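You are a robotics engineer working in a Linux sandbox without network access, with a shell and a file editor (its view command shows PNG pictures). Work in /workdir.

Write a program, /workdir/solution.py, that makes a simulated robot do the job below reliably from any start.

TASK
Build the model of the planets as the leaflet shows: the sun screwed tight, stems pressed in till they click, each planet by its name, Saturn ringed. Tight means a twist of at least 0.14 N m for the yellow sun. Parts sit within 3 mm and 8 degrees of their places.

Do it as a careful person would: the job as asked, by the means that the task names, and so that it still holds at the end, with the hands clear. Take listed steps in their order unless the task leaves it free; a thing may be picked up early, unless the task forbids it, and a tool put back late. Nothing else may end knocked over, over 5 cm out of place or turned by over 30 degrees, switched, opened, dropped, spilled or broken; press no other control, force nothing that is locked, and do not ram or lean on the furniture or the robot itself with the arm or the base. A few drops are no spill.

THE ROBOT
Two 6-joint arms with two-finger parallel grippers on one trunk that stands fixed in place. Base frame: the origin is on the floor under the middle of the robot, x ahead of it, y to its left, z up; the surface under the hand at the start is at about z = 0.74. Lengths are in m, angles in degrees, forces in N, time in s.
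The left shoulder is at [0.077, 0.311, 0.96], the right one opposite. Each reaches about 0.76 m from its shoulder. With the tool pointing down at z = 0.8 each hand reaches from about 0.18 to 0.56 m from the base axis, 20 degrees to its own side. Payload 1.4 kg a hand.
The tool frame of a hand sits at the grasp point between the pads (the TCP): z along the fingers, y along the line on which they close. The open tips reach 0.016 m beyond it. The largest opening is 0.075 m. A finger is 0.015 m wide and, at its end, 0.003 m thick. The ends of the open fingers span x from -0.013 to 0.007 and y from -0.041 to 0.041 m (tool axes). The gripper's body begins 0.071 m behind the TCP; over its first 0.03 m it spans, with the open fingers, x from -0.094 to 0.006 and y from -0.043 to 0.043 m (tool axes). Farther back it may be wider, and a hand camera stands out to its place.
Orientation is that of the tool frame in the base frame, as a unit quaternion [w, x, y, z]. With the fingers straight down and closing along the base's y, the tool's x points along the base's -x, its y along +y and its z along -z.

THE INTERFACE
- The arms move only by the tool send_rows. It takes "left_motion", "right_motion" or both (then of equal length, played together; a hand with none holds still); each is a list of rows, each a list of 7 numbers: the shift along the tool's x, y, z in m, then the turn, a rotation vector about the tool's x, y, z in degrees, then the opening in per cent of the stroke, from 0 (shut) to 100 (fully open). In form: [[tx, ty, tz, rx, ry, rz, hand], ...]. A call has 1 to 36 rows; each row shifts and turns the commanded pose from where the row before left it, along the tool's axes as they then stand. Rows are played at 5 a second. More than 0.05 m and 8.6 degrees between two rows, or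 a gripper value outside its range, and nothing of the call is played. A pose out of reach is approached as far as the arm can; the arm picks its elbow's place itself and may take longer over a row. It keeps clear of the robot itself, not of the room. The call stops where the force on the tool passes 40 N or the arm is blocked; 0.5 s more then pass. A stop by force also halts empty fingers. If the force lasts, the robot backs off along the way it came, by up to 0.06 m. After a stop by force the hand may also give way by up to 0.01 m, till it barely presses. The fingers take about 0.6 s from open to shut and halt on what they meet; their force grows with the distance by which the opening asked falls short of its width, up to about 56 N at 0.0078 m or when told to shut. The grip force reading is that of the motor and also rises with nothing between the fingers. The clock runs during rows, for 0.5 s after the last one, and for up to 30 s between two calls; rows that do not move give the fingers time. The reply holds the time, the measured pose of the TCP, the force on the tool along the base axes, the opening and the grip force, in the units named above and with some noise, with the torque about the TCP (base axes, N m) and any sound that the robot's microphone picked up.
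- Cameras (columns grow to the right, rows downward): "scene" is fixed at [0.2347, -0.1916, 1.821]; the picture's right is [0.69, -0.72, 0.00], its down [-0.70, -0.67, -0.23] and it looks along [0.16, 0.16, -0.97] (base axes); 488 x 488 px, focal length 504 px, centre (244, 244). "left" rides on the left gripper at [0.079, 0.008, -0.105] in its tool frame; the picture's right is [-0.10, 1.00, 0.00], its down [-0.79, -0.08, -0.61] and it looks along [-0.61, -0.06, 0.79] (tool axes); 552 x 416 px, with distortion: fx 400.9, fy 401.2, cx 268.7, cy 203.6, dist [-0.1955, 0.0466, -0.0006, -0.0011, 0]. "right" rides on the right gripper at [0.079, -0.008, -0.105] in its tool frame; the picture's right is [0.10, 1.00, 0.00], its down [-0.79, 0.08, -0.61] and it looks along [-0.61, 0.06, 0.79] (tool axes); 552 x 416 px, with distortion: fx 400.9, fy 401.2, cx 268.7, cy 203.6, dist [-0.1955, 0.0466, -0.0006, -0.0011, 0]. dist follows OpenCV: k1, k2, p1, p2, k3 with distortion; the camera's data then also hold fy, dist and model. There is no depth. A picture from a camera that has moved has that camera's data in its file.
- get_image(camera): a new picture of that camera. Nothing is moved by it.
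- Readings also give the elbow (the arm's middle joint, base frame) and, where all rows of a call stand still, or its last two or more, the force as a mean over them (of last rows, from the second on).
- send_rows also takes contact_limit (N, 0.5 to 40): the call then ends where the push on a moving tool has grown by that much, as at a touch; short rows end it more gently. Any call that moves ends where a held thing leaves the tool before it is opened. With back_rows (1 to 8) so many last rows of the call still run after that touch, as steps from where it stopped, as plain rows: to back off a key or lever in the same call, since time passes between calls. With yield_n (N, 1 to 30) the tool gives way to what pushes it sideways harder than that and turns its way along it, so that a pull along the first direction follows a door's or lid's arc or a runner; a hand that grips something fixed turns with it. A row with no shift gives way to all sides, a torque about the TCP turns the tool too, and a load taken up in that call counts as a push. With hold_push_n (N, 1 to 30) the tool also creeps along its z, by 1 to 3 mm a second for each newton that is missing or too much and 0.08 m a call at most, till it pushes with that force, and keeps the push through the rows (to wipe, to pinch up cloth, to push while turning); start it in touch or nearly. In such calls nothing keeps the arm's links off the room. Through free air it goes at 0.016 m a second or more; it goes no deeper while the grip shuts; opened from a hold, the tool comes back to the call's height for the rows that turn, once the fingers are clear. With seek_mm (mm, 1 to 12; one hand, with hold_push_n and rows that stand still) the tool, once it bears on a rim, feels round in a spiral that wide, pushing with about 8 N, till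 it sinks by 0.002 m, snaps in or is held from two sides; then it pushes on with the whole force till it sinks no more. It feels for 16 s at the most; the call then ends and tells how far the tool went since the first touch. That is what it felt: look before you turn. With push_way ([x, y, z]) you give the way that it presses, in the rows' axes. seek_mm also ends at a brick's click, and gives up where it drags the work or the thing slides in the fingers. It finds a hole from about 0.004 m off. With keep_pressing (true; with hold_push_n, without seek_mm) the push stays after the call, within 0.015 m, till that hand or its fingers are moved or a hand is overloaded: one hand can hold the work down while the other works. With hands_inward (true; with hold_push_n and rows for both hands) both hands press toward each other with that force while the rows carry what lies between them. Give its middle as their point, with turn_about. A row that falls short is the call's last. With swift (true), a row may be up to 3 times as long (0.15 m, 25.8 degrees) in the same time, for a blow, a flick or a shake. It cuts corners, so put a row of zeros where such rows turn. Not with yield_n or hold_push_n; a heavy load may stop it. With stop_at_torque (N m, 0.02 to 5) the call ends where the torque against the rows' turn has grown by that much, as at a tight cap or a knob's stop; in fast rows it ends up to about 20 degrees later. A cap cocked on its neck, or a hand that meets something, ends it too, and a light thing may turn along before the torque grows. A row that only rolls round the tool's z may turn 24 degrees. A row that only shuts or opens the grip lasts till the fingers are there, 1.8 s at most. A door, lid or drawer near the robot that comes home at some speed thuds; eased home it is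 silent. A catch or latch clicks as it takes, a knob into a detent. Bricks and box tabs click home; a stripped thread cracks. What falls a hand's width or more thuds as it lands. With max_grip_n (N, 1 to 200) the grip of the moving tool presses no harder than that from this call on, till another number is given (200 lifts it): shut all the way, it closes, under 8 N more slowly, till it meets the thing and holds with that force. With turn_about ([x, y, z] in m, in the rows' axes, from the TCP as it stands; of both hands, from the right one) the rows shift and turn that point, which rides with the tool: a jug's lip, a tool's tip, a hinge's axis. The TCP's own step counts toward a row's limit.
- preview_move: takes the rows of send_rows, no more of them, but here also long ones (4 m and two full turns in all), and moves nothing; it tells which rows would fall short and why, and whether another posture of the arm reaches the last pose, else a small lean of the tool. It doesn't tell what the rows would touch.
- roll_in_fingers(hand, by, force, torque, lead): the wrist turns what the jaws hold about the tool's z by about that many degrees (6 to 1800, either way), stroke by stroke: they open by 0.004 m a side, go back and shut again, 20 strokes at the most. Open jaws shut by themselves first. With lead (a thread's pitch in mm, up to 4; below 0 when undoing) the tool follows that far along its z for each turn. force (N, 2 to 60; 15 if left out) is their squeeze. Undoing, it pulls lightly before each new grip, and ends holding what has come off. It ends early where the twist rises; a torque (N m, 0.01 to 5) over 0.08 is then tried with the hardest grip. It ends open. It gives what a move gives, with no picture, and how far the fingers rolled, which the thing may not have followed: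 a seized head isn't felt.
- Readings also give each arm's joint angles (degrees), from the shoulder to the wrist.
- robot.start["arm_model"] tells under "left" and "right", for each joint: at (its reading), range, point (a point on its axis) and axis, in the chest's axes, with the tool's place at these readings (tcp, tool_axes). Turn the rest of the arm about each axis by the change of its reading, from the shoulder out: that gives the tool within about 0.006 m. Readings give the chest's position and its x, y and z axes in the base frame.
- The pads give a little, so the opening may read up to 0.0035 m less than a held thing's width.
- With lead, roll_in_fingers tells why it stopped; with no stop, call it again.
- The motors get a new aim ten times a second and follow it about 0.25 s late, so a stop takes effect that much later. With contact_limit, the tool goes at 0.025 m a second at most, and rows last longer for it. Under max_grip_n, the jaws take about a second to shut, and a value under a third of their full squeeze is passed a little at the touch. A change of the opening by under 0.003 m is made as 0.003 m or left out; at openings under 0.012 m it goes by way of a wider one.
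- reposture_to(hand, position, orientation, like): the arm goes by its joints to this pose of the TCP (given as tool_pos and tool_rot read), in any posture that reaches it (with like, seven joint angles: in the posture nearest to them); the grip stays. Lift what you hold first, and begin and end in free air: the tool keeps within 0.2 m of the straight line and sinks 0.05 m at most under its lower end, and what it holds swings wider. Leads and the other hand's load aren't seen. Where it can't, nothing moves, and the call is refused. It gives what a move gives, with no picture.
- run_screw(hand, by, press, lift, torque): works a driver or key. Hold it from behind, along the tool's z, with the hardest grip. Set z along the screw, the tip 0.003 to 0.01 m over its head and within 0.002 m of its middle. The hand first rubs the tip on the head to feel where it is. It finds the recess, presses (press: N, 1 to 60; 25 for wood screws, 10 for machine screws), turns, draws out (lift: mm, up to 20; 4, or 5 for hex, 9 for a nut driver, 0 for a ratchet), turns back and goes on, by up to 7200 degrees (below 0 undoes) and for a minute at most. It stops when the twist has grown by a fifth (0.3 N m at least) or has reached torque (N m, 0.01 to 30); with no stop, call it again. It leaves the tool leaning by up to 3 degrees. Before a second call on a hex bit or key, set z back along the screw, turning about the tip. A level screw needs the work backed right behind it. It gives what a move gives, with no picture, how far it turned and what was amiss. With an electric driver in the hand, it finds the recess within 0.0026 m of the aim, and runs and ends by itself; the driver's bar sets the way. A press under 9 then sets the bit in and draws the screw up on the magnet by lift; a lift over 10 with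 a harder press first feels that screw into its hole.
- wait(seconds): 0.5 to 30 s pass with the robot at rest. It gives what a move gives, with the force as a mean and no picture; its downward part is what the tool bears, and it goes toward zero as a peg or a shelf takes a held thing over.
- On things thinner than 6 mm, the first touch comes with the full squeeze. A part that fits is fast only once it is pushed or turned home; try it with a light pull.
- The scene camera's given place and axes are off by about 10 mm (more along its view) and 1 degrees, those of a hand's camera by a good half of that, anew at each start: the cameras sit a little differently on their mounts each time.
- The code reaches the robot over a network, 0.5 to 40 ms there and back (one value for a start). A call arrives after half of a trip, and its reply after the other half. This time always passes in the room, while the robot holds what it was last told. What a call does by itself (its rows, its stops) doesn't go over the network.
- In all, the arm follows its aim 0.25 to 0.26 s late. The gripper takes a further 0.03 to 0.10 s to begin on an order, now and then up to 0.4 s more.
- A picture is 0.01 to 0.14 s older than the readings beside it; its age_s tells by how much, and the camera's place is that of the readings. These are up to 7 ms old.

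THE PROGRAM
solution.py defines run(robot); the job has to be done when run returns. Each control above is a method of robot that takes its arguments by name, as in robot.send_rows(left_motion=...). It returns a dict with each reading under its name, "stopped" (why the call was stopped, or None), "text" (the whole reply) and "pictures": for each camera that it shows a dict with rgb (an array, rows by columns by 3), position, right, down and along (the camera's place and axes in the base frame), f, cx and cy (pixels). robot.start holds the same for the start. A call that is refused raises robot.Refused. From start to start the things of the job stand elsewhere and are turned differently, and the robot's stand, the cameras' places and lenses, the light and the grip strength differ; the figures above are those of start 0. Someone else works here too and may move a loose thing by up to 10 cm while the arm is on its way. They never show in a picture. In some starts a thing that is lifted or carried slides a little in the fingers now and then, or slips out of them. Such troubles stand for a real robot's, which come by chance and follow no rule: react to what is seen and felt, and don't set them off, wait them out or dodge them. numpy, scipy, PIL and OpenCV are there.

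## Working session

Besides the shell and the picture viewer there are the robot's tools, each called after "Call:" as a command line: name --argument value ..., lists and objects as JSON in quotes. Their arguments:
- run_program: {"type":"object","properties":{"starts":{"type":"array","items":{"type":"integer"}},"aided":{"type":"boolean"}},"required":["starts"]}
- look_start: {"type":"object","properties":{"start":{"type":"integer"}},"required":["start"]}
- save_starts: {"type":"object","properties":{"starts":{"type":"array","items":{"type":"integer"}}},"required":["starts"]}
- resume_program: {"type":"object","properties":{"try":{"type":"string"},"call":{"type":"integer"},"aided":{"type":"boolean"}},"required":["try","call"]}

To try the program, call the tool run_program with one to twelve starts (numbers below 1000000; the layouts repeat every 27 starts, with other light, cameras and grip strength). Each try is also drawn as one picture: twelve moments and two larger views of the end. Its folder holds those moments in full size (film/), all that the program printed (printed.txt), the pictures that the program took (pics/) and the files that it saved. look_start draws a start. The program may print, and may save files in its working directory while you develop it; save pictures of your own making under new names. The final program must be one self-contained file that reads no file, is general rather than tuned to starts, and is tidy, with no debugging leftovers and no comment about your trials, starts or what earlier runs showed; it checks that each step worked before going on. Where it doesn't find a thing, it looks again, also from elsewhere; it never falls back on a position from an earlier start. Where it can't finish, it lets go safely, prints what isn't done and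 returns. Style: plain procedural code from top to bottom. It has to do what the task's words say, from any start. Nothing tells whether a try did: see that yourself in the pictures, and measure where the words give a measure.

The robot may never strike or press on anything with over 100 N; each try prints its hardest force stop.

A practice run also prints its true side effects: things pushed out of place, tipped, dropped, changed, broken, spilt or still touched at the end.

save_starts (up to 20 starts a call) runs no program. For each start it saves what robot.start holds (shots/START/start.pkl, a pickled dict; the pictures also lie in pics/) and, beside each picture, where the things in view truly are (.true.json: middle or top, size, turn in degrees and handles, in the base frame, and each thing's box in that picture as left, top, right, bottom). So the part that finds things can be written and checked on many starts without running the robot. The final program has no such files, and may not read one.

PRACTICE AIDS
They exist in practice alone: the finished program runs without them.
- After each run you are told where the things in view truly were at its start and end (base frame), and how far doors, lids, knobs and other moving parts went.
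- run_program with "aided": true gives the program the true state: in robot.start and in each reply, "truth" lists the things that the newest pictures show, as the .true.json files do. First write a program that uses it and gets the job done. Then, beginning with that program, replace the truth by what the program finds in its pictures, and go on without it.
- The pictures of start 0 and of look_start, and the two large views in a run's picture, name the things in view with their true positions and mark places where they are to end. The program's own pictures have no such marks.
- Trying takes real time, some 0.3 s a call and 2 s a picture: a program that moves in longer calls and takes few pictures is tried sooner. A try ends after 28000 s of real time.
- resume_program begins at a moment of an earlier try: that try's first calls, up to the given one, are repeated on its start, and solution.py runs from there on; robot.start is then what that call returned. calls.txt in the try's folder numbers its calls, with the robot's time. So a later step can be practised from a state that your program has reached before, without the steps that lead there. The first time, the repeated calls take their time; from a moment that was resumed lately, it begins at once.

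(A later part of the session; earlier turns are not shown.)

View /workdir/tmp/a.png

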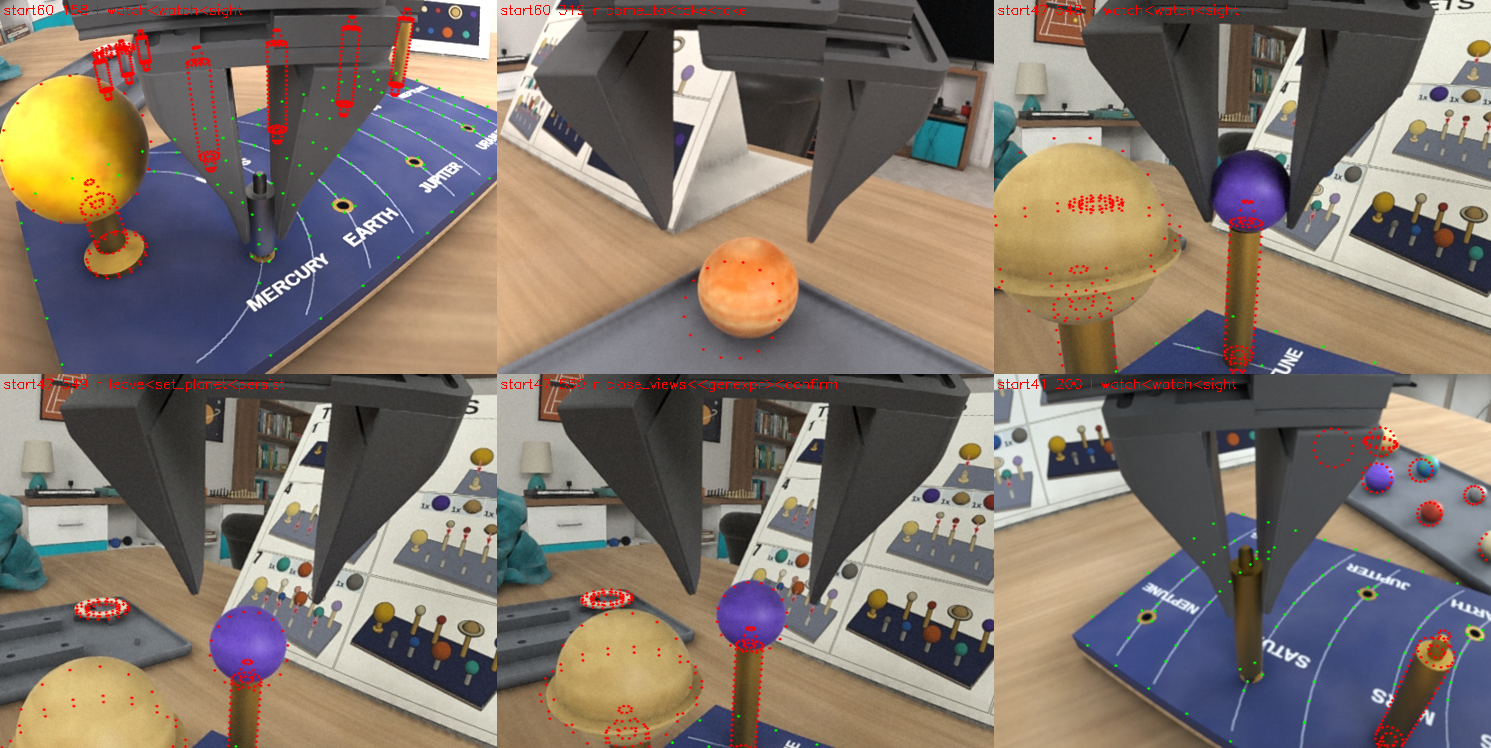

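```bash
cd /workdir/dev; wc -l m*.py x*.py; cat build.sh
```

```text
   390 m1_base.py
   402 m2_board.py
   299 m3_parts.py
   210 m4_table.py
   349 m5_grip.py
    94 m6_drag.py
   141 m6_lying.py
   168 m7_build.py
   140 m8_begin.py
    12 mont.py
     7 x1.py
     4 x10.py
    15 x11.py
     9 x12.py
    12 x13.py
     6 x14.py
    12 x15.py
    13 x16.py
    15 x17.py
     1 x18.py
    25 x2.py
    19 x3.py
    15 x4.py
     8 x5.py
    25 x6.py
    16 x7.py
    32 x8.py
    18 x9.py
    12 x_survey.py
    33 xbase.py
    46 xfull.py
    28 xlib.py
    18 xlog.py
  2594 total
#!/bin/bash
# build.sh [experiment.py]: dev build with harness, or the final one without arguments
cd /workdir/dev
if [ -n "$1" ]; then cat m[1-9]*.py harness.py "$1" > ../solution.py; else cat m[1-9]*.py > ../solution.py; fi
python3 -m py_compile ../solution.py && wc -l ../solution.py
```

```bash
cd /workdir/dev; cat m1_base.py
```

```text
"""Build the model of the planets as its leaflet shows.

The hands first calibrate themselves on the printed board, and draw the board into
reach by its post. Then follow the leaflet's steps: the sun, the long stems, the short
stems, the planets of the long stems, Saturn's ring, the planets of the short stems.
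Every part is measured in the hand cameras before it is taken, in the fingers, and in
its place. Lengths are in metres, poses are 4 x 4 matrices in the base frame.
"""
from itertools import chain, product
from types import SimpleNamespace

import cv2
import numpy as np
from scipy import ndimage

# ------------------------------------------------------------------ the robot

HANDS = ('left', 'right')
SIDE = {'left': 1, 'right': -1}
STROKE = 0.075
UPPER_ARM, FOREARM, WRIST, ELBOW_BEND = 0.264, 0.2522, 0.0738, 13.76
WRIST_IN_TOOL = np.array([-0.044, 0.0, -0.166])
JOINT_LOW = np.array([-148.0, -88, 18, -88, 2, -118])
JOINT_HIGH = np.array([173.0, 118, 175, 88, 178, 118])
STIFFNESS = np.array([80.0, 80, 80, 10, 10, 10])
UP = np.array([0.0, 0.0, 1.0])
TABLE = 0.740
TRAVEL_HEIGHT = 0.925

# Spread of an arm's errors: joint zeros, place and lean of its base, link lengths,
# turn and shift of its camera.
ERROR_SPREAD = np.repeat([0.04, 0.008, 0.01, 0.003, 0.008, 0.006], [6, 3, 3, 3, 3, 3])

# -------------------------------------------------------------------- the kit

BOARD_TOP = 0.762
BOARD_HALF = np.array([0.17, 0.08])
POST = np.array([-0.132, 0.0, 0.0])
POST_SHOULDER = 0.030
SUN_LOOSE, SUN_TIGHT = 0.0624, 0.0556
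HOLES = {
    'Mercury': (-0.078, -0.040), 'Venus': (-0.055, 0.045),
    'Earth': (-0.026, -0.040), 'Mars': (0.0, 0.045),
    'Jupiter': (0.040, -0.040), 'Saturn': (0.070, 0.045),
    'Uranus': (0.115, -0.040), 'Neptune': (0.142, 0.045),
}
HOLE_RIM = 0.00575
ROWS = {'long': ('Venus', 'Mars', 'Saturn', 'Neptune'), 'short': ('Mercury', 'Earth', 'Jupiter', 'Uranus')}
STEM_BODY = {'long': 0.060, 'short': 0.030}

# Radius, depth of the flat bottom under the middle, and tint of each ball. A tint is
# log(red / green) and log(blue / green), less those of the table, and their tolerances.
BALLS = {
    'sun': (0.027, 0.025, (0.0, -1.1, 0.25, 0.7)),
    'Mercury': (0.0095, 0.0075, (-0.17, 0.23, 0.11, 0.11)),
    'Venus': (0.0125, 0.0105, (-0.15, 0.05, 0.12, 0.15)),
    'Earth': (0.013, 0.011, (-0.85, 0.62, 0.4, 0.25)),
    'Mars': (0.0105, 0.0085, (0.7, -0.02, 0.35, 0.25)),
    'Jupiter': (0.022, 0.021, (0.18, -0.25, 0.2, 0.2)),
    'Saturn': (0.018, 0.017, (-0.03, -0.17, 0.11, 0.14)),
    'Uranus': (0.0155, 0.0145, (-0.9, 0.22, 0.45, 0.15)),
    'Neptune': (0.015, 0.014, (0.13, 1.07, 0.25, 0.45)),
}
TINTS = {'wood': (0, 0, 0.08, 0.1), 'tray': (-0.2, 0.29, 0.1, 0.13), 'ring': (-0.14, 0.1, 0.12, 0.16),
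         'long': (0.03, -0.43, 0.18, 0.3), 'short': (-0.16, 0.22, 0.12, 0.16)}

# The tray of the stems, in its own frame.
TRAY_FLOOR, TRAY_RIM, RACK_TOP = 0.745, 0.751, 0.757
TRAY_HALF = np.array([0.135, 0.085])
RACKS = {'long': 0.03, 'short': -0.04}
RACK_HOLES = (-0.105, -0.06, -0.015, 0.03)
RING_SEAT, SUN_SEAT = np.array([0.092, 0.04]), np.array([0.095, -0.047])

S = SimpleNamespace()


class Failed(Exception):
    """A step could not be done."""


# ------------------------------------------------------------------- geometry

def rot(vector):
    return cv2.Rodrigues(np.asarray(vector, float))[0]


def rotvec(matrix):
    axis = np.array([matrix[2, 1] - matrix[1, 2], matrix[0, 2] - matrix[2, 0],
                     matrix[1, 0] - matrix[0, 1]]) / 2
    return axis / max(norm(axis), 1e-12) * np.arctan2(norm(axis), (np.trace(matrix[:3, :3]) - 1) / 2)


def norm(vector):
    return np.linalg.norm(vector, axis=-1)


def unit(vector):
    return vector / np.maximum(norm(vector), 1e-12)[..., None]


def wrap(degrees):
    return (degrees + 180) % 360 - 180


def bearing(vector):
    return np.degrees(np.arctan2(vector[1], vector[0]))


def level(degrees):
    """The horizontal direction with this bearing."""
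    angle = np.radians(degrees)
    return np.stack([np.cos(angle), np.sin(angle), 0 * angle], -1)


def pose(matrix, point):
    result = np.eye(4)
    result[:3, :3], result[:3, 3] = matrix, point
    return result


def inverse(frame):
    return pose(frame[:3, :3].T, -frame[:3, :3].T @ frame[:3, 3])


def place(frame, points):
    return np.asarray(points) @ frame[:3, :3].T + frame[:3, 3]


def shifted(frame, shift):
    return pose(frame[:3, :3], frame[:3, 3] + shift)


def turned(frame, vector, pivot):
    matrix = rot(vector)
    return pose(matrix, pivot - matrix @ pivot) @ frame


def flat_pose(x, y, yaw, height=BOARD_TOP):
    """The frame of something that lies flat at this place."""
    return pose(rot(np.radians(yaw) * UP), [x, y, height])


def axis_pose(point, axis):
    """A frame at `point` with its z along `axis`."""
    normal = np.cross(UP, axis)
    return pose(rot(unit(normal + [1e-12, 0, 0]) * np.arctan2(norm(normal), axis[2])), point)


def lean_of(frame):
    return np.degrees(np.arccos(np.clip(frame[2, 2], -1, 1)))


def tool_pose(point, heading, tilt, held=(0, 0, 0)):
    """The tool with its point `held` at `point`, its camera looking along `heading`
    and its fingers leaning that way by `tilt`."""
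    matrix = rot(np.radians(heading) * UP) @ rot([0, np.pi - np.radians(tilt), 0])
    return pose(matrix, point - matrix @ np.asarray(held))


def heading_of(tool):
    return wrap(bearing(tool[:3, 1]) - 90)


def tilt_of(tool):
    return np.degrees(np.arctan2(-tool[2, 0], -tool[2, 2]))


def solve(residuals, start, spread, scale=np.inf, steps=3):
    """Robust least squares for unknowns that lie within `spread` of zero.
    Returns them, their residuals and their covariance."""
    x = np.array(start, float)
    for _ in range(steps):
        now = residuals(x)
        slope = np.array([(residuals(x + 1e-6 * e) - now) * 1e6 for e in np.eye(len(x))]).T
        weight = 1 / (1 + (now / scale) ** 2)
        normal = slope.T @ (slope * weight[:, None]) + np.diag(1 / spread ** 2)
        x -= np.linalg.solve(normal, slope.T @ (weight * now) + x / spread ** 2)
    return x, residuals(x), np.linalg.inv(normal)


# ----------------------------------------------------------------- kinematics

def shoulder(hand):
    return np.array([0.06, 0.3 * SIDE[hand], 0.96])


def radial(hand, point):
    return bearing(point - shoulder(hand))


def posture(hand, tool):
    """Joint angles, joint axes and points on these axes; the elbow is straight
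    where the pose is out of reach."""
    base, x_axis, z_axis = shoulder(hand), tool[:3, 0], tool[:3, 2]
    wrist = place(tool, WRIST_IN_TOOL)
    yaw = radial(hand, wrist)
    out, across = level(yaw), level(yaw + 90)
    pitch = np.arctan2(z_axis @ out, z_axis[2]) % (2 * np.pi)
    neck = wrist - WRIST * (np.sin(pitch) * out + np.cos(pitch) * UP)
    top = base + 0.02 * out
    span = neck - top
    cosine = (span @ span - UPPER_ARM ** 2 - FOREARM ** 2) / (2 * UPPER_ARM * FOREARM)
    bend = np.arccos(np.clip(cosine, -1, 1))
    lift = np.arctan2(span @ out, span[2]) - np.arctan2(
        FOREARM * np.sin(bend), UPPER_ARM + FOREARM * np.cos(bend))
    elbow = top + UPPER_ARM * (np.sin(lift) * out + np.cos(lift) * UP)
    pivot = np.cos(pitch) * out - np.sin(pitch) * UP
    swing = np.arcsin(np.clip(z_axis @ across, -1, 1))
    roll = np.arctan2(-pivot @ tool[:3, 1], pivot @ x_axis)
    angles = np.degrees([0, lift, bend, pitch - lift - bend, SIDE[hand] * swing, -SIDE[hand] * roll])
    angles += [-SIDE[hand] * yaw, 0, ELBOW_BEND - 100 * max(cosine - 1, 0), -ELBOW_BEND, 90, 0]
    return angles, (UP, across, across, across, pivot, z_axis), (base, top, elbow, neck, wrist, wrist)


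def true_pose(hand, read, errors=None):
    """Where the tool truly is when the motors read this pose."""
    errors = S.errors[hand] if errors is None else errors
    _, axes, points = posture(hand, read)
    links = np.array([unit(points[2] - points[1]), unit(points[3] - points[2]), axes[1]])
    tool = shifted(read, errors[12:15] @ links)
    for joint in range(5, -1, -1):
        tool = turned(tool, errors[joint] * axes[joint], points[joint])
    return shifted(turned(tool, errors[9:12], points[0]), errors[6:9])


def read_pose(hand, tool):
    """What the motors must read for the tool to be truly at this pose."""
    read = tool
    for _ in range(4):
        read = read @ inverse(true_pose(hand, read)) @ tool
    return read


def joint_room(hand, read):
    """Degrees that are left to the nearest joint limit."""
    angles = posture(hand, read)[0]
    return min((angles - JOINT_LOW).min(), (JOINT_HIGH - angles).min())


def reachable(hand, tool, room=2.0):
    return joint_room(hand, tool) > -25 and joint_room(hand, read_pose(hand, tool)) > room


def bent(hand, read, angles):
    """This pose after the joints have turned on by these angles."""
    _, axes, points = posture(hand, read)
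    for joint in range(5, -1, -1):
        read = turned(read, angles[joint] * axes[joint], points[joint])
    return read


def pushing(hand, read, force, point):
    """The command under which the soft joints, held at this pose, exert this force at this point."""
    _, axes, points = posture(hand, read)
    return bent(hand, read, (np.cross(point - np.array(points), force) * axes).sum(1) / STIFFNESS)


def camera_mount(hand, errors):
    return S.mount[hand] @ pose(rot(errors[15:18]), errors[18:21])


# --------------------------------------------------------------------- motion

def reading(hand):
    w, *axis = S.reply[hand + '_tool_rot']
    vector = unit(np.array(axis)) * 2 * np.arctan2(norm(np.array(axis)), w)
    return pose(rot(vector), S.reply[hand + '_tool_pos'])


def tool_now(hand):
    return true_pose(hand, reading(hand))


def gap_now(hand):
    return S.reply[hand + '_finger_gap']


def send(hand, rows, **options):
    """Play rows of shifts and turns at the present opening; True if all were played."""
    opening = 100 * S.opening[hand] / STROKE
    rows = [[float(value) for value in row] + [opening] for row in rows]
    for first in range(0, len(rows), 36):
        S.reply = S.robot.send_rows(**{hand + '_motion': rows[first:first + 36]}, **options)
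        S.heard += S.reply['text'].lower()
        if S.reply['stopped']:
            S.command[hand] = reading(hand)
            return False
    return True


def follow(hand, reads, step=0.03, rest=0, **options):
    """Lead the command through these poses of the motors, in steps of at most `step`."""
    rows, last = [], S.command[hand]
    for goal in reads:
        shift, turn = goal[:3, 3] - last[:3, 3], rotvec(last[:3, :3].T @ goal[:3, :3])
        count = 1 + int(max(norm(shift) / step, np.degrees(norm(turn)) / 7))
        for index in range(count):
            axes = last[:3, :3] @ rot(turn * index / count)
            rows.append(np.r_[axes.T @ shift, np.degrees(turn)] / count)
        last = goal
    S.command[hand] = last
    return send(hand, rows + [np.zeros(6)] * rest, **options)


def follow_on(hand, reads, rest=0):
    """Follow these poses from the first on, with the lead that the command has over it."""
    turn, shift = S.command[hand][:3, :3] @ reads[0][:3, :3].T, (S.command[hand] - reads[0])[:3, 3]
    return follow(hand, [pose(turn @ read[:3, :3], read[:3, 3] + shift) for read in reads[1:]], rest=rest)


def nudge(hand, shift, step=0.01, **options):
    return follow(hand, [shifted(S.command[hand], np.asarray(shift))], step, **options)


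def move(hand, tool, step=0.02, **options):
    """Go straight from where the tool is to this pose."""
    goal, now = read_pose(hand, tool), reading(hand)
    if norm(now[:3, 3] - S.command[hand][:3, 3]) > 0.004:
        S.command[hand] = now
    return follow(hand, [goal], step, **options)


def settle(hand, tool, within=0.0005, tries=5):
    """Correct for sag and friction till the tool is at this pose."""
    goal = read_pose(hand, tool)
    for _ in range(tries):
        now, command = reading(hand), S.command[hand]
        shift, turn = goal[:3, 3] - now[:3, 3], rotvec(goal[:3, :3] @ now[:3, :3].T)
        if norm(shift) < within and np.degrees(norm(turn)) < 1.0:
            return
        if not follow(hand, [shifted(turned(command, turn, command[:3, 3]), shift)], 0.01):
            return


def swing_path(hand, start, goal):
    """Poses between two, on an arc round the shoulder, so that they stay in reach."""
    def polar(tool):
        yaw = radial(hand, tool[:3, 3])
        return np.array([yaw, norm((tool[:3, 3] - shoulder(hand))[:2]), tool[2, 3],
                         wrap(heading_of(tool) - yaw), tilt_of(tool)])
    first, last = polar(start), polar(goal)
    count = 1 + int(np.max(np.abs(last - first) / [3.2, 0.028, 0.028, 4.5, 5]))
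    path = []
    for yaw, radius, height, roll, tilt in np.linspace(first, last, count + 1)[1:-1]:
        point = shoulder(hand) + radius * level(yaw)
        path.append(tool_pose(np.r_[point[:2], height], yaw + roll, tilt))
    return path + [goal]


def raised(hand, tool, height):
    """This pose at the given height or over it, drawn in as far as the reach asks."""
    tool = shifted(tool, max(height - tool[2, 3], 0) * UP)
    inward = -level(radial(hand, tool[:3, 3]))
    for back in np.arange(0, 0.15, 0.005):
        if reachable(hand, shifted(tool, back * inward), 4):
            return shifted(tool, back * inward)
    return tool


def travel(hand, tool, height=TRAVEL_HEIGHT):
    """Go up, over everything, and down to this pose."""
    for _ in range(3):
        if norm(reading(hand)[:3, 3] - S.command[hand][:3, 3]) > 0.004:
            S.command[hand] = reading(hand)
        start = raised(hand, tool_now(hand), height)
        path = [start] + [raised(hand, stop, 0) for stop in swing_path(hand, start, raised(hand, tool, height))]
        if not follow(hand, [read_pose(hand, stop) for stop in path + [tool]], 0.04, rest=1):
            break
        if norm(tool_now(hand)[:3, 3] - tool[:3, 3]) < 0.025:
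            return settle(hand, tool, 0.005, 2)
    raise Failed(f'the {hand} arm did not get through: {S.reply["stopped"] or "out of reach"}')


def grip(hand, opening, force=200):
    S.opening[hand] = float(np.clip(opening, 0, STROKE))
    send(hand, [np.zeros(6)] * 2, max_grip_n=force)


def park(hand):
    rest = np.array([0.27, 0.46 * SIDE[hand], 0.95])
    if norm(tool_now(hand)[:3, 3] - rest) > 0.03:
        travel(hand, tool_pose(rest, 15 * SIDE[hand], 5))


def use(hand):
    """Make room for this hand."""
    park('right' if hand == 'left' else 'left')
```

```bash
cd /workdir/dev; cat m2_board.py
```

```text
# ------------------------------------------------------------------- pictures

def look(hand):
    """A new picture with its lens, and the camera's and the tool's true poses."""
    picture = S.robot.get_image(camera=hand)['pictures'][hand]
    rgb = cv2.GaussianBlur(picture['rgb'].astype(np.float32), (0, 0), 0.6)
    view = SimpleNamespace(
        hand=hand, rgb=rgb, root=np.sqrt(rgb + 10), read=reading(hand), gap=gap_now(hand),
        focal=np.array([picture['f'], picture.get('fy', picture['f'])]),
        centre=np.array([picture['cx'], picture['cy']]) - 0.5,
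        dist=np.array(picture.get('dist', np.zeros(5)), float),
        tints=cv2.blur(np.log((rgb[..., ::2] + 10) / (rgb[..., 1:2] + 10)), (3, 3)),
        bright=rgb @ np.float32([0.3, 0.5, 0.2]),
        blue=(rgb[..., 2] - rgb[..., 0]) / (rgb[..., 2] + rgb[..., 0] + 20))
    across, down = cv2.Sobel(view.root, -1, 1, 0) / 8, cv2.Sobel(view.root, -1, 0, 1) / 8
    view.grain = cv2.GaussianBlur(np.dstack([(across * across).sum(2), (across * down).sum(2),
                                             (down * down).sum(2)]), (0, 0), 1.3)
    return aim(view)


def aim(view):
    view.tool = true_pose(view.hand, view.read)
    view.camera = view.tool @ camera_mount(view.hand, S.errors[view.hand])
    return view


def project(view, points, camera=None):
    local = place(inverse(view.camera if camera is None else camera), points)
    x, y = np.moveaxis(np.clip(local[..., :2] / np.maximum(local[..., 2:], 1e-4), -3, 3), -1, 0)
    k1, k2, p1, p2, k3 = view.dist
    r2 = x * x + y * y
    gain = 1 + r2 * (k1 + r2 * (k2 + r2 * k3))
    return np.stack([x * gain + 2 * p1 * x * y + p2 * (r2 + 2 * x * x),
                     y * gain + 2 * p2 * x * y + p1 * (r2 + 2 * y * y)], -1) * view.focal + view.centre


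def rays_of(view, pixels):
    """The directions in which these pixels look."""
    flat = cv2.undistortPoints(((pixels - view.centre) / view.focal)[:, None], np.eye(3), view.dist)[:, 0]
    return np.c_[flat, np.ones(len(flat))] @ view.camera[:3, :3].T


def tinted(view, tint):
    """Where the picture has this tint."""
    return norm((view.tints - np.float32(S.cast[view.hand] + tint[:2])) / np.float32(tint[2:])) < 1


def learn_cast(hand, views):
    """The table's tint in this hand's camera: the commonest of the warm ones."""
    tints = np.vstack([view.tints[::4, ::4].reshape(-1, 2) for view in views])
    cast = np.median(tints[tints[:, 0] - tints[:, 1] > 0.2], 0)
    S.cast[hand] = np.median(tints[norm(tints - cast) < 0.1], 0)


def in_picture(view, pixels, border=4):
    return np.all((pixels > border) & (pixels < np.array(view.bright.shape[::-1]) - 1 - border), -1)


def sample(image, pixels):
    grid = np.float32(pixels).reshape(-1, 2)
    count = len(grid)
    grid = np.pad(grid, ((0, 256 - count % 256), (0, 0))).reshape(-1, 256, 2)
    values = cv2.remap(image, grid, None, cv2.INTER_LINEAR, borderMode=cv2.BORDER_REPLICATE)
    return values.reshape((-1,) + image.shape[2:])[:count].reshape(pixels.shape[:-1] + image.shape[2:])


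def viewpoint(target, heading, tilt, distance):
    """The tool pose from which the camera sees `target` this far away, just off the fingertips."""
    ahead = np.array([0.079, 0, -0.105]) + distance * unit(np.array([-0.5, 0, 0.866]))
    return tool_pose(np.asarray(target), heading, tilt, ahead)


def outline_pixels(view, points, tangents):
    """Pixels of an anticlockwise outline, with its outward normals in the picture."""
    pixels = project(view, points)
    along = unit(project(view, points + 1e-4 * tangents) - pixels)
    return pixels, np.stack([-along[..., 1], along[..., 0]], -1)


def profiles(image, pixels, normals, reach):
    """The image along each normal, in half pixels, averaged over three lines."""
    offsets = np.arange(-reach - 5, reach + 5.1, 0.5)
    lines = pixels[:, None] + normals[:, None] * offsets[:, None]
    sideways = (normals[:, ::-1] * [1, -1])[:, None]
    return sum(sample(image, lines + k * sideways) for k in (-1, 0, 1)) / 3, offsets


def crossing(view, pixels, normals):
    """From -1 to 1: how clearly an edge crosses each normal squarely."""
    xx, xy, yy = np.moveaxis(sample(view.grain, pixels), -1, 0)
    x, y = np.moveaxis(normals, -1, 0)
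    return (2 * (xx * x * x + 2 * xy * x * y + yy * y * y) - xx - yy) / (xx + yy + 0.012)


def best_peaks(response, allowed, offsets, reach, least):
    """Offset of the best peak on each profile, and whether there is one."""
    before, after = np.roll(response, 1, 1), np.roll(response, -1, 1)
    peak = allowed & (response >= before) & (response > after) & (response > least)
    peak &= np.abs(offsets) <= reach
    worth = peak * np.sqrt(np.abs(response)) * np.exp(-0.5 * (offsets / reach) ** 2)
    at = np.arange(len(response)), worth.argmax(1)
    bend = np.minimum(before[at] + after[at] - 2 * response[at], -1e-6)
    return offsets[at[1]] + 0.25 * np.clip((before[at] - after[at]) / bend, -2, 2), peak[at]


def fit_outline(view, outline, detect, spread, reaches, blur=0.0):
    """Draw a model's outline onto the edges in the picture. Returns the model's
    unknowns, their covariance and, for each outline point, whether it lies on an edge."""
    x = np.zeros(len(spread))
    for reach in reaches:
        pixels, normals = outline_pixels(view, *outline(x))
        offsets, found = detect(x, pixels, normals, reach)
        found &= in_picture(view, pixels)
        edges = pixels + normals * offsets[:, None]

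        def misses(x):
            return ((project(view, outline(x)[0]) - edges) * normals).sum(1)[found] / (0.7 + 0.7 * blur)
        x, miss, covariance = solve(misses, x, spread, reach / 3.5, 2)
    agrees = found.copy()
    agrees[found] = np.abs(miss) < 1.3
    return x, covariance, agrees


def match_patterns(view, camera, images, patterns, middle, reach, yaws, cell):
    """Score, place and yaw of the best match of these flat patterns within `reach` of `middle`."""
    size, margin = len(patterns[0]), round(reach / cell)
    steps = (np.arange(size + 2 * margin) - size // 2 - margin) * cell
    x, y = np.meshgrid(steps, steps)
    pixels = project(view, middle + np.stack([x, y, 0 * x], -1), camera)
    maps = [sample(np.float32(image), pixels) * in_picture(view, pixels, 0) for image in images]
    matches = []
    for yaw in yaws:
        turn = cv2.getRotationMatrix2D((size // 2, size // 2), -float(yaw), 1)
        scores = sum(cv2.matchTemplate(image, cv2.warpAffine(pattern, turn, (size, size)), cv2.TM_CCORR)
                     for image, pattern in zip(maps, patterns))
        _, score, _, at = cv2.minMaxLoc(scores)
        matches.append((score, *(middle[:2] + (np.array(at) - margin) * cell), yaw))
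    return max(matches)


# ------------------------------------------------------------------ the board

ORBIT, RIM, FAR_EDGE, NEAR_EDGE = range(4)


def hole(name):
    return np.r_[HOLES[name], 0.0]


def board_lines(eye):
    """Points, tangents and kinds of the board's orbits, free rims and edges."""
    parts = []
    for name in HOLES:
        radius = norm(hole(name) - POST)
        y = np.linspace(-0.063, 0.063, 36)
        y = y[(np.abs(y - 0.0255) > 0.006) & (y > -0.053) & (np.abs(y - hole(name)[1]) > 0.008)]
        angles = np.degrees(np.arcsin(y / radius))
        parts.append((POST + radius * level(angles), level(angles + 90), ORBIT))
        if name + ' stem' not in S.placed:
            angles = np.arange(15, 360, 30)
            parts.append((hole(name) + HOLE_RIM * level(angles), level(angles + 90), RIM))
    for side in range(4):
        out, along = level(90 * side), level(90 * side + 90)
        distance, half = BOARD_HALF[side % 2], BOARD_HALF[1 - side % 2]
        steps = np.arange(0.008 - half, half - 0.004, 0.008)[:, None]
        parts.append((distance * out + steps * along, along + 0 * steps,
                      NEAR_EDGE if eye @ out > distance else FAR_EDGE))
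    return (np.vstack([part[0] for part in parts]), np.vstack([part[1] for part in parts]),
            np.concatenate([np.full(len(part[0]), part[2]) for part in parts]))


def track_board(view, guess, spread, reaches=(8, 6, 4, 3, 2)):
    """The board's pose as this view shows it, from a near guess; None if it doesn't fit."""
    points, tangents, kinds = board_lines(place(inverse(guess), view.camera[:3, 3]))
    kind = kinds[:, None]

    def moved(x):
        return shifted(turned(guess, x[:3], view.tool[:3, 3]), x[3:])

    def outline(x):
        frame = moved(x)
        return place(frame, points), tangents @ frame[:3, :3].T

    def detect(x, pixels, normals, reach):
        bright, offsets = profiles(view.bright, pixels, normals, reach)
        blue = profiles(view.blue, pixels, normals, reach)[0]
        slope = ndimage.gaussian_filter1d(bright, 1.6, axis=1, order=1)
        ridge = -4 * ndimage.gaussian_filter1d(bright, 2.0, axis=1, order=2)
        inner, outer = np.roll(blue, 8, 1), np.roll(blue, -8, 1)
        allowed = np.select(
            [kind == ORBIT, kind == RIM, kind == FAR_EDGE],
            [(inner > 0.12) & (outer > 0.12), (outer > 0.12) & (np.roll(blue, 3, 1) < 0),
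             (inner > 0.12) & (outer < -0.06)], (inner > 0.12) & (np.roll(blue, -3, 1) > 0.12))
        response = np.select([kind == ORBIT, kind == FAR_EDGE], [ridge, slope], -slope)
        return best_peaks(response, allowed, offsets, reach, 1.2)

    x, _, agrees = fit_outline(view, outline, detect, spread, reaches)
    pixels, normals = outline_pixels(view, *outline(x))
    open_blue = np.minimum(*[sample(view.blue, pixels + k * normals) for k in (-4, 4)]) > 0.12
    orbits = (kinds == ORBIT) & open_blue & in_picture(view, pixels)
    if orbits.sum() < (25 if reaches[0] > 8 else 12) or agrees[orbits].mean() < 0.75 or agrees[kinds != ORBIT].sum() < 15:
        return None
    return moved(x)


def board_pattern(cell):
    """The board from above: where it is blue, and where it is printed on."""
    steps = np.arange(-round(0.2 / cell), round(0.2 / cell) + 1) * cell
    x, y = np.meshgrid(steps, steps)
    beyond = np.maximum(np.abs(x) - BOARD_HALF[0], np.abs(y) - BOARD_HALF[1])
    ink = np.zeros(x.shape)
    for hx, hy in HOLES.values():
        orbit = np.abs(np.hypot(x - POST[0], y) - np.hypot(hx - POST[0], hy)) < cell / 2
        label = (np.abs(x - hx) < 0.019) & (np.abs(y - hy + 0.02) < 0.004)
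        ink = np.max([ink, 0.5 * orbit * (x > POST[0]), 0.7 * label,
                      np.hypot(x - hx, y - hy) < HOLE_RIM], 0)
    ink = ndimage.gaussian_filter(ink, 0.002 / cell) - ndimage.gaussian_filter(ink, 0.009 / cell)
    return np.float32(np.where(beyond < 0, 1, -1.0 * (beyond < 0.02))), np.float32(ink * (beyond < 0))


def match_board(view, camera, middle, reach, yaws, cell):
    """The flat pose near `middle` at which the board's pattern best matches the picture."""
    cover = cv2.morphologyEx(np.uint8(view.blue > 0.12), cv2.MORPH_CLOSE, np.ones((13, 13))) > 0
    red = view.rgb[..., 0]
    ink = np.clip((red - cv2.medianBlur(np.uint8(red), 21)) / 60, 0, 1) * cover
    images = 1.0 * cover - (view.blue < -0.1) * ~cover, 25 * cv2.blur(ink, (3, 3))
    return match_patterns(view, camera, images, board_pattern(cell), np.r_[middle[:2], BOARD_TOP],
                          reach, yaws, cell)[1:]


def search_board(view, calibrated=True):
    """The board's pose, wherever it lies in this view; None if it isn't seen."""
    spread = np.repeat([0.01, 0.005] if calibrated else [0.05, 0.02], 3)
    leans = [0 * UP] + list(np.outer([0.012 if calibrated else 0.06], level(np.arange(0, 360, 60))).reshape(-1, 3))
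    eye, ray = view.camera[:3, 3], view.camera[:3, 2]
    middle = eye + ray * min((BOARD_TOP - eye[2]) / min(ray[2], -0.1), 0.35)
    for lean in leans:
        camera = turned(view.camera, lean, view.tool[:3, 3])
        x, y, yaw = match_board(view, camera, middle, 0.24, np.arange(0, 360, 4), 0.004)
        for flip in (0, 180):
            near = match_board(view, camera, np.array([x, y]), 0.04, yaw + flip + np.arange(-6, 6.1, 1.5), 0.002)
            board = track_board(view, view.camera @ inverse(camera) @ flat_pose(*near), spread,
                                (12, 10, 8, 6, 4, 3, 2))
            if board is not None:
                return board
    return None


def flattened(board):
    return flat_pose(*board[:2, 3], bearing(board[:3, 0]))


def pin(part, spot):
    """Note that this part stands on the board at this spot of the board's frame."""
    part.state, part.spot, part.seen_from = 'placed', spot, None
    part.frame, part.doubt = axis_pose(place(S.board, spot), UP), spread_of(0.004, 0.0005)
    return part


def set_board(board):
    """Note the board's pose, and with it that of all that is built on it."""
    S.board = board
    for part in S.parts:
        if part.state == 'placed':
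            pin(part, part.spot)


def see_board(view):
    """Bring the board's pose up to date from this view; False if it doesn't show it."""
    board = track_board(view, flattened(S.board), np.array([0.006, 0.006, 0.01, 0.003, 0.003, 0.002]))
    if board is None:
        board = search_board(view)
    if board is not None:
        set_board(board)
    return board is not None


def views_of(hand, target, shots):
    """Views of a place from those headings, tilts and distances that are in reach."""
    lowest = max([0.865] + [part.frame[2, 3] + part.shape.top + 0.04 for part in S.parts if part.state != 'held'])
    lowest += 0.06 * (S.held[hand] is not None)
    for roll, tilt, distance in shots:
        heading = radial(hand, target) + roll
        for closer, steeper in product(np.arange(0, 0.2, 0.02), (0, 10, 20, 28)):
            tool = viewpoint(target - closer * level(heading - roll), heading, tilt - steeper, distance)
            tool = shifted(tool, max(lowest - tool[2, 3], 0) * UP)
            if reachable(hand, tool, 4) and place(tool, [0.089, 0, -0.119])[0] > 0.17:
                travel(hand, tool, min(tool[2, 3], max(lowest, TRAVEL_HEIGHT)))
                yield look(hand)
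                break


def find_board(hand):
    """Look over the board again, from farther off and from several places if need be."""
    here = S.board[:3, 3]
    for target in [here] + [here + 0.12 * level(angle) for angle in (0, 90, 270, 180)]:
        for view in views_of(hand, target, [(0, 0, 0.3), (40, 5, 0.32)]):
            if see_board(view):
                return view
    raise Failed('the board was not found')


# ---------------------------------------------------------------- calibration

def fingertip(view, side):
    return np.array([0.005, side * (view.gap / 2 + 0.0012), 0.016])


def fingertip_pixels(views):
    """Where the open fingertips are in these views: they stay dark whatever lies behind."""
    lightest = np.max([view.bright / np.median(view.bright[:110]).clip(110) for view in views], 0)
    tips = []
    for side in (-1, 1):
        view = views[0]
        tip, root = project(view, place(view.tool, fingertip(view, side) - [[0, 0, 0], [0, 0, 0.01]]))
        down = unit(root - tip)
        across = np.array([down[1], -down[0]])
        u, v = np.meshgrid(np.arange(-70, 70, 0.25), np.arange(-60, 80, 0.25))
        patch = sample(lightest, tip + u[..., None] * across + v[..., None] * down)
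        dark = patch < cv2.threshold(np.uint8(np.clip(patch, 0, 1) * 255), 0, 1, cv2.THRESH_OTSU)[0] / 255
        labels = ndimage.label(ndimage.binary_opening(dark, np.ones((9, 9))))[0]
        finger = labels == np.bincount(labels[-1], minlength=2)[1:].argmax() + 1
        top = finger.any(1).argmax()
        if top == 0 or not 16 < finger[top + 16].sum() < 70:
            return None
        tips.append(tip + u[0, finger[top + 16]].mean() * across + v[top, 0] * down)
    return np.array(tips)


def fit_errors():
    """The arms' errors and the board's places that best explain all sightings of it."""
    count = len(ERROR_SPREAD)
    guesses = {epoch: flattened(view.camera @ seen) for view, seen, epoch in S.sightings}

    def board_at(x, epoch):
        offset = x[2 * count + 3 * list(guesses).index(epoch):][:3]
        return guesses[epoch] @ pose(rot(offset[2] * UP), np.r_[offset[:2], 0])

    def misses(x):
        errors = dict(zip(HANDS, x[:2 * count].reshape(2, count)))
        result = []
        for view, seen, epoch in S.sightings:
            camera = true_pose(view.hand, view.read, errors[view.hand]) @ camera_mount(view.hand, errors[view.hand])
            miss = inverse(camera) @ board_at(x, epoch) @ inverse(seen)
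            result += [rotvec(miss) / 0.003, (place(miss, 0.16 * UP) - 0.16 * UP) / 0.0008]
        for hand, (view, pixels) in S.fingertips.items():
            tips = np.array([fingertip(view, side) for side in (-1, 1)])
            result.append((project(view, tips, camera_mount(hand, errors[hand])) - pixels).ravel() / 0.5)
        return np.concatenate(result)

    spread = np.r_[ERROR_SPREAD, ERROR_SPREAD, np.full(3 * len(guesses), 0.2)]
    x = np.r_[S.errors['left'], S.errors['right'], np.zeros(3 * len(guesses))]
    x = solve(misses, x, spread, steps=1)[0]
    x = solve(misses, x, spread, 3, 2)[0]
    S.errors = dict(zip(HANDS, x[:2 * count].reshape(2, count)))
    S.board = board_at(x, S.sightings[-1][2])
    for view in S.views:
        aim(view)


def sight_board(view):
    """Add this view of the board to the calibration, if it shows the board."""
    S.views.append(view)
    known = sum(old.hand == view.hand for old, _, _ in S.sightings)
    board = None
    if known:
        board = track_board(view, S.board, np.repeat([0.02, 0.008], 3), (12, 10, 8, 6, 4, 3, 2))
    if board is None:
        board = search_board(view, known > 3)
    if board is None:
        return False
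    if known and (norm((board - S.board)[:2, 3]) > 0.02 or norm(rotvec(inverse(board) @ S.board)) > 0.08):
        S.epoch += 1
    S.sightings.append((view, inverse(view.camera) @ board, S.epoch))
    if known < 4:
        fit_errors()
    return True


def calibrate(hand):
    """Find the board with this hand's camera and learn the arm's errors from views of it."""
    side = SIDE[hand]
    views = [look(hand)]
    places = [S.board[:3, 3]] + [np.array([x, y, BOARD_TOP]) for x in (0.46, 0.32) for y in (0.0, 0.16, -0.16)]
    if not any(sight_board(view) for target in places
               for view in views_of(hand, target, [(0, 0, 0.33), (30 * side, 5, 0.3)])):
        raise Failed('the board was not found')
    S.epoch += 1
    shots = [(-45, 20, 0.3), (-90, 0, 0.26), (-40, -8, 0.24), (0, 28, 0.27),
             (40, 15, 0.32), (85, 0, 0.25), (20, 0, 0.23)]
    for attempt in range(3):
        for view in views_of(hand, S.board[:3, 3] - 0.04 * attempt * level(0), shots):
            sight_board(view)
        pixels = fingertip_pixels(views + [view for view in S.views if view.hand == hand])
        if pixels is not None and sum(view.hand == hand for view, _, _ in S.sightings) > 5:
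            S.fingertips[hand] = views[0], pixels
            fit_errors()
            learn_cast(hand, [view for view in S.views if view.hand == hand])
            return
    raise Failed(f'the {hand} hand could not be calibrated')
```

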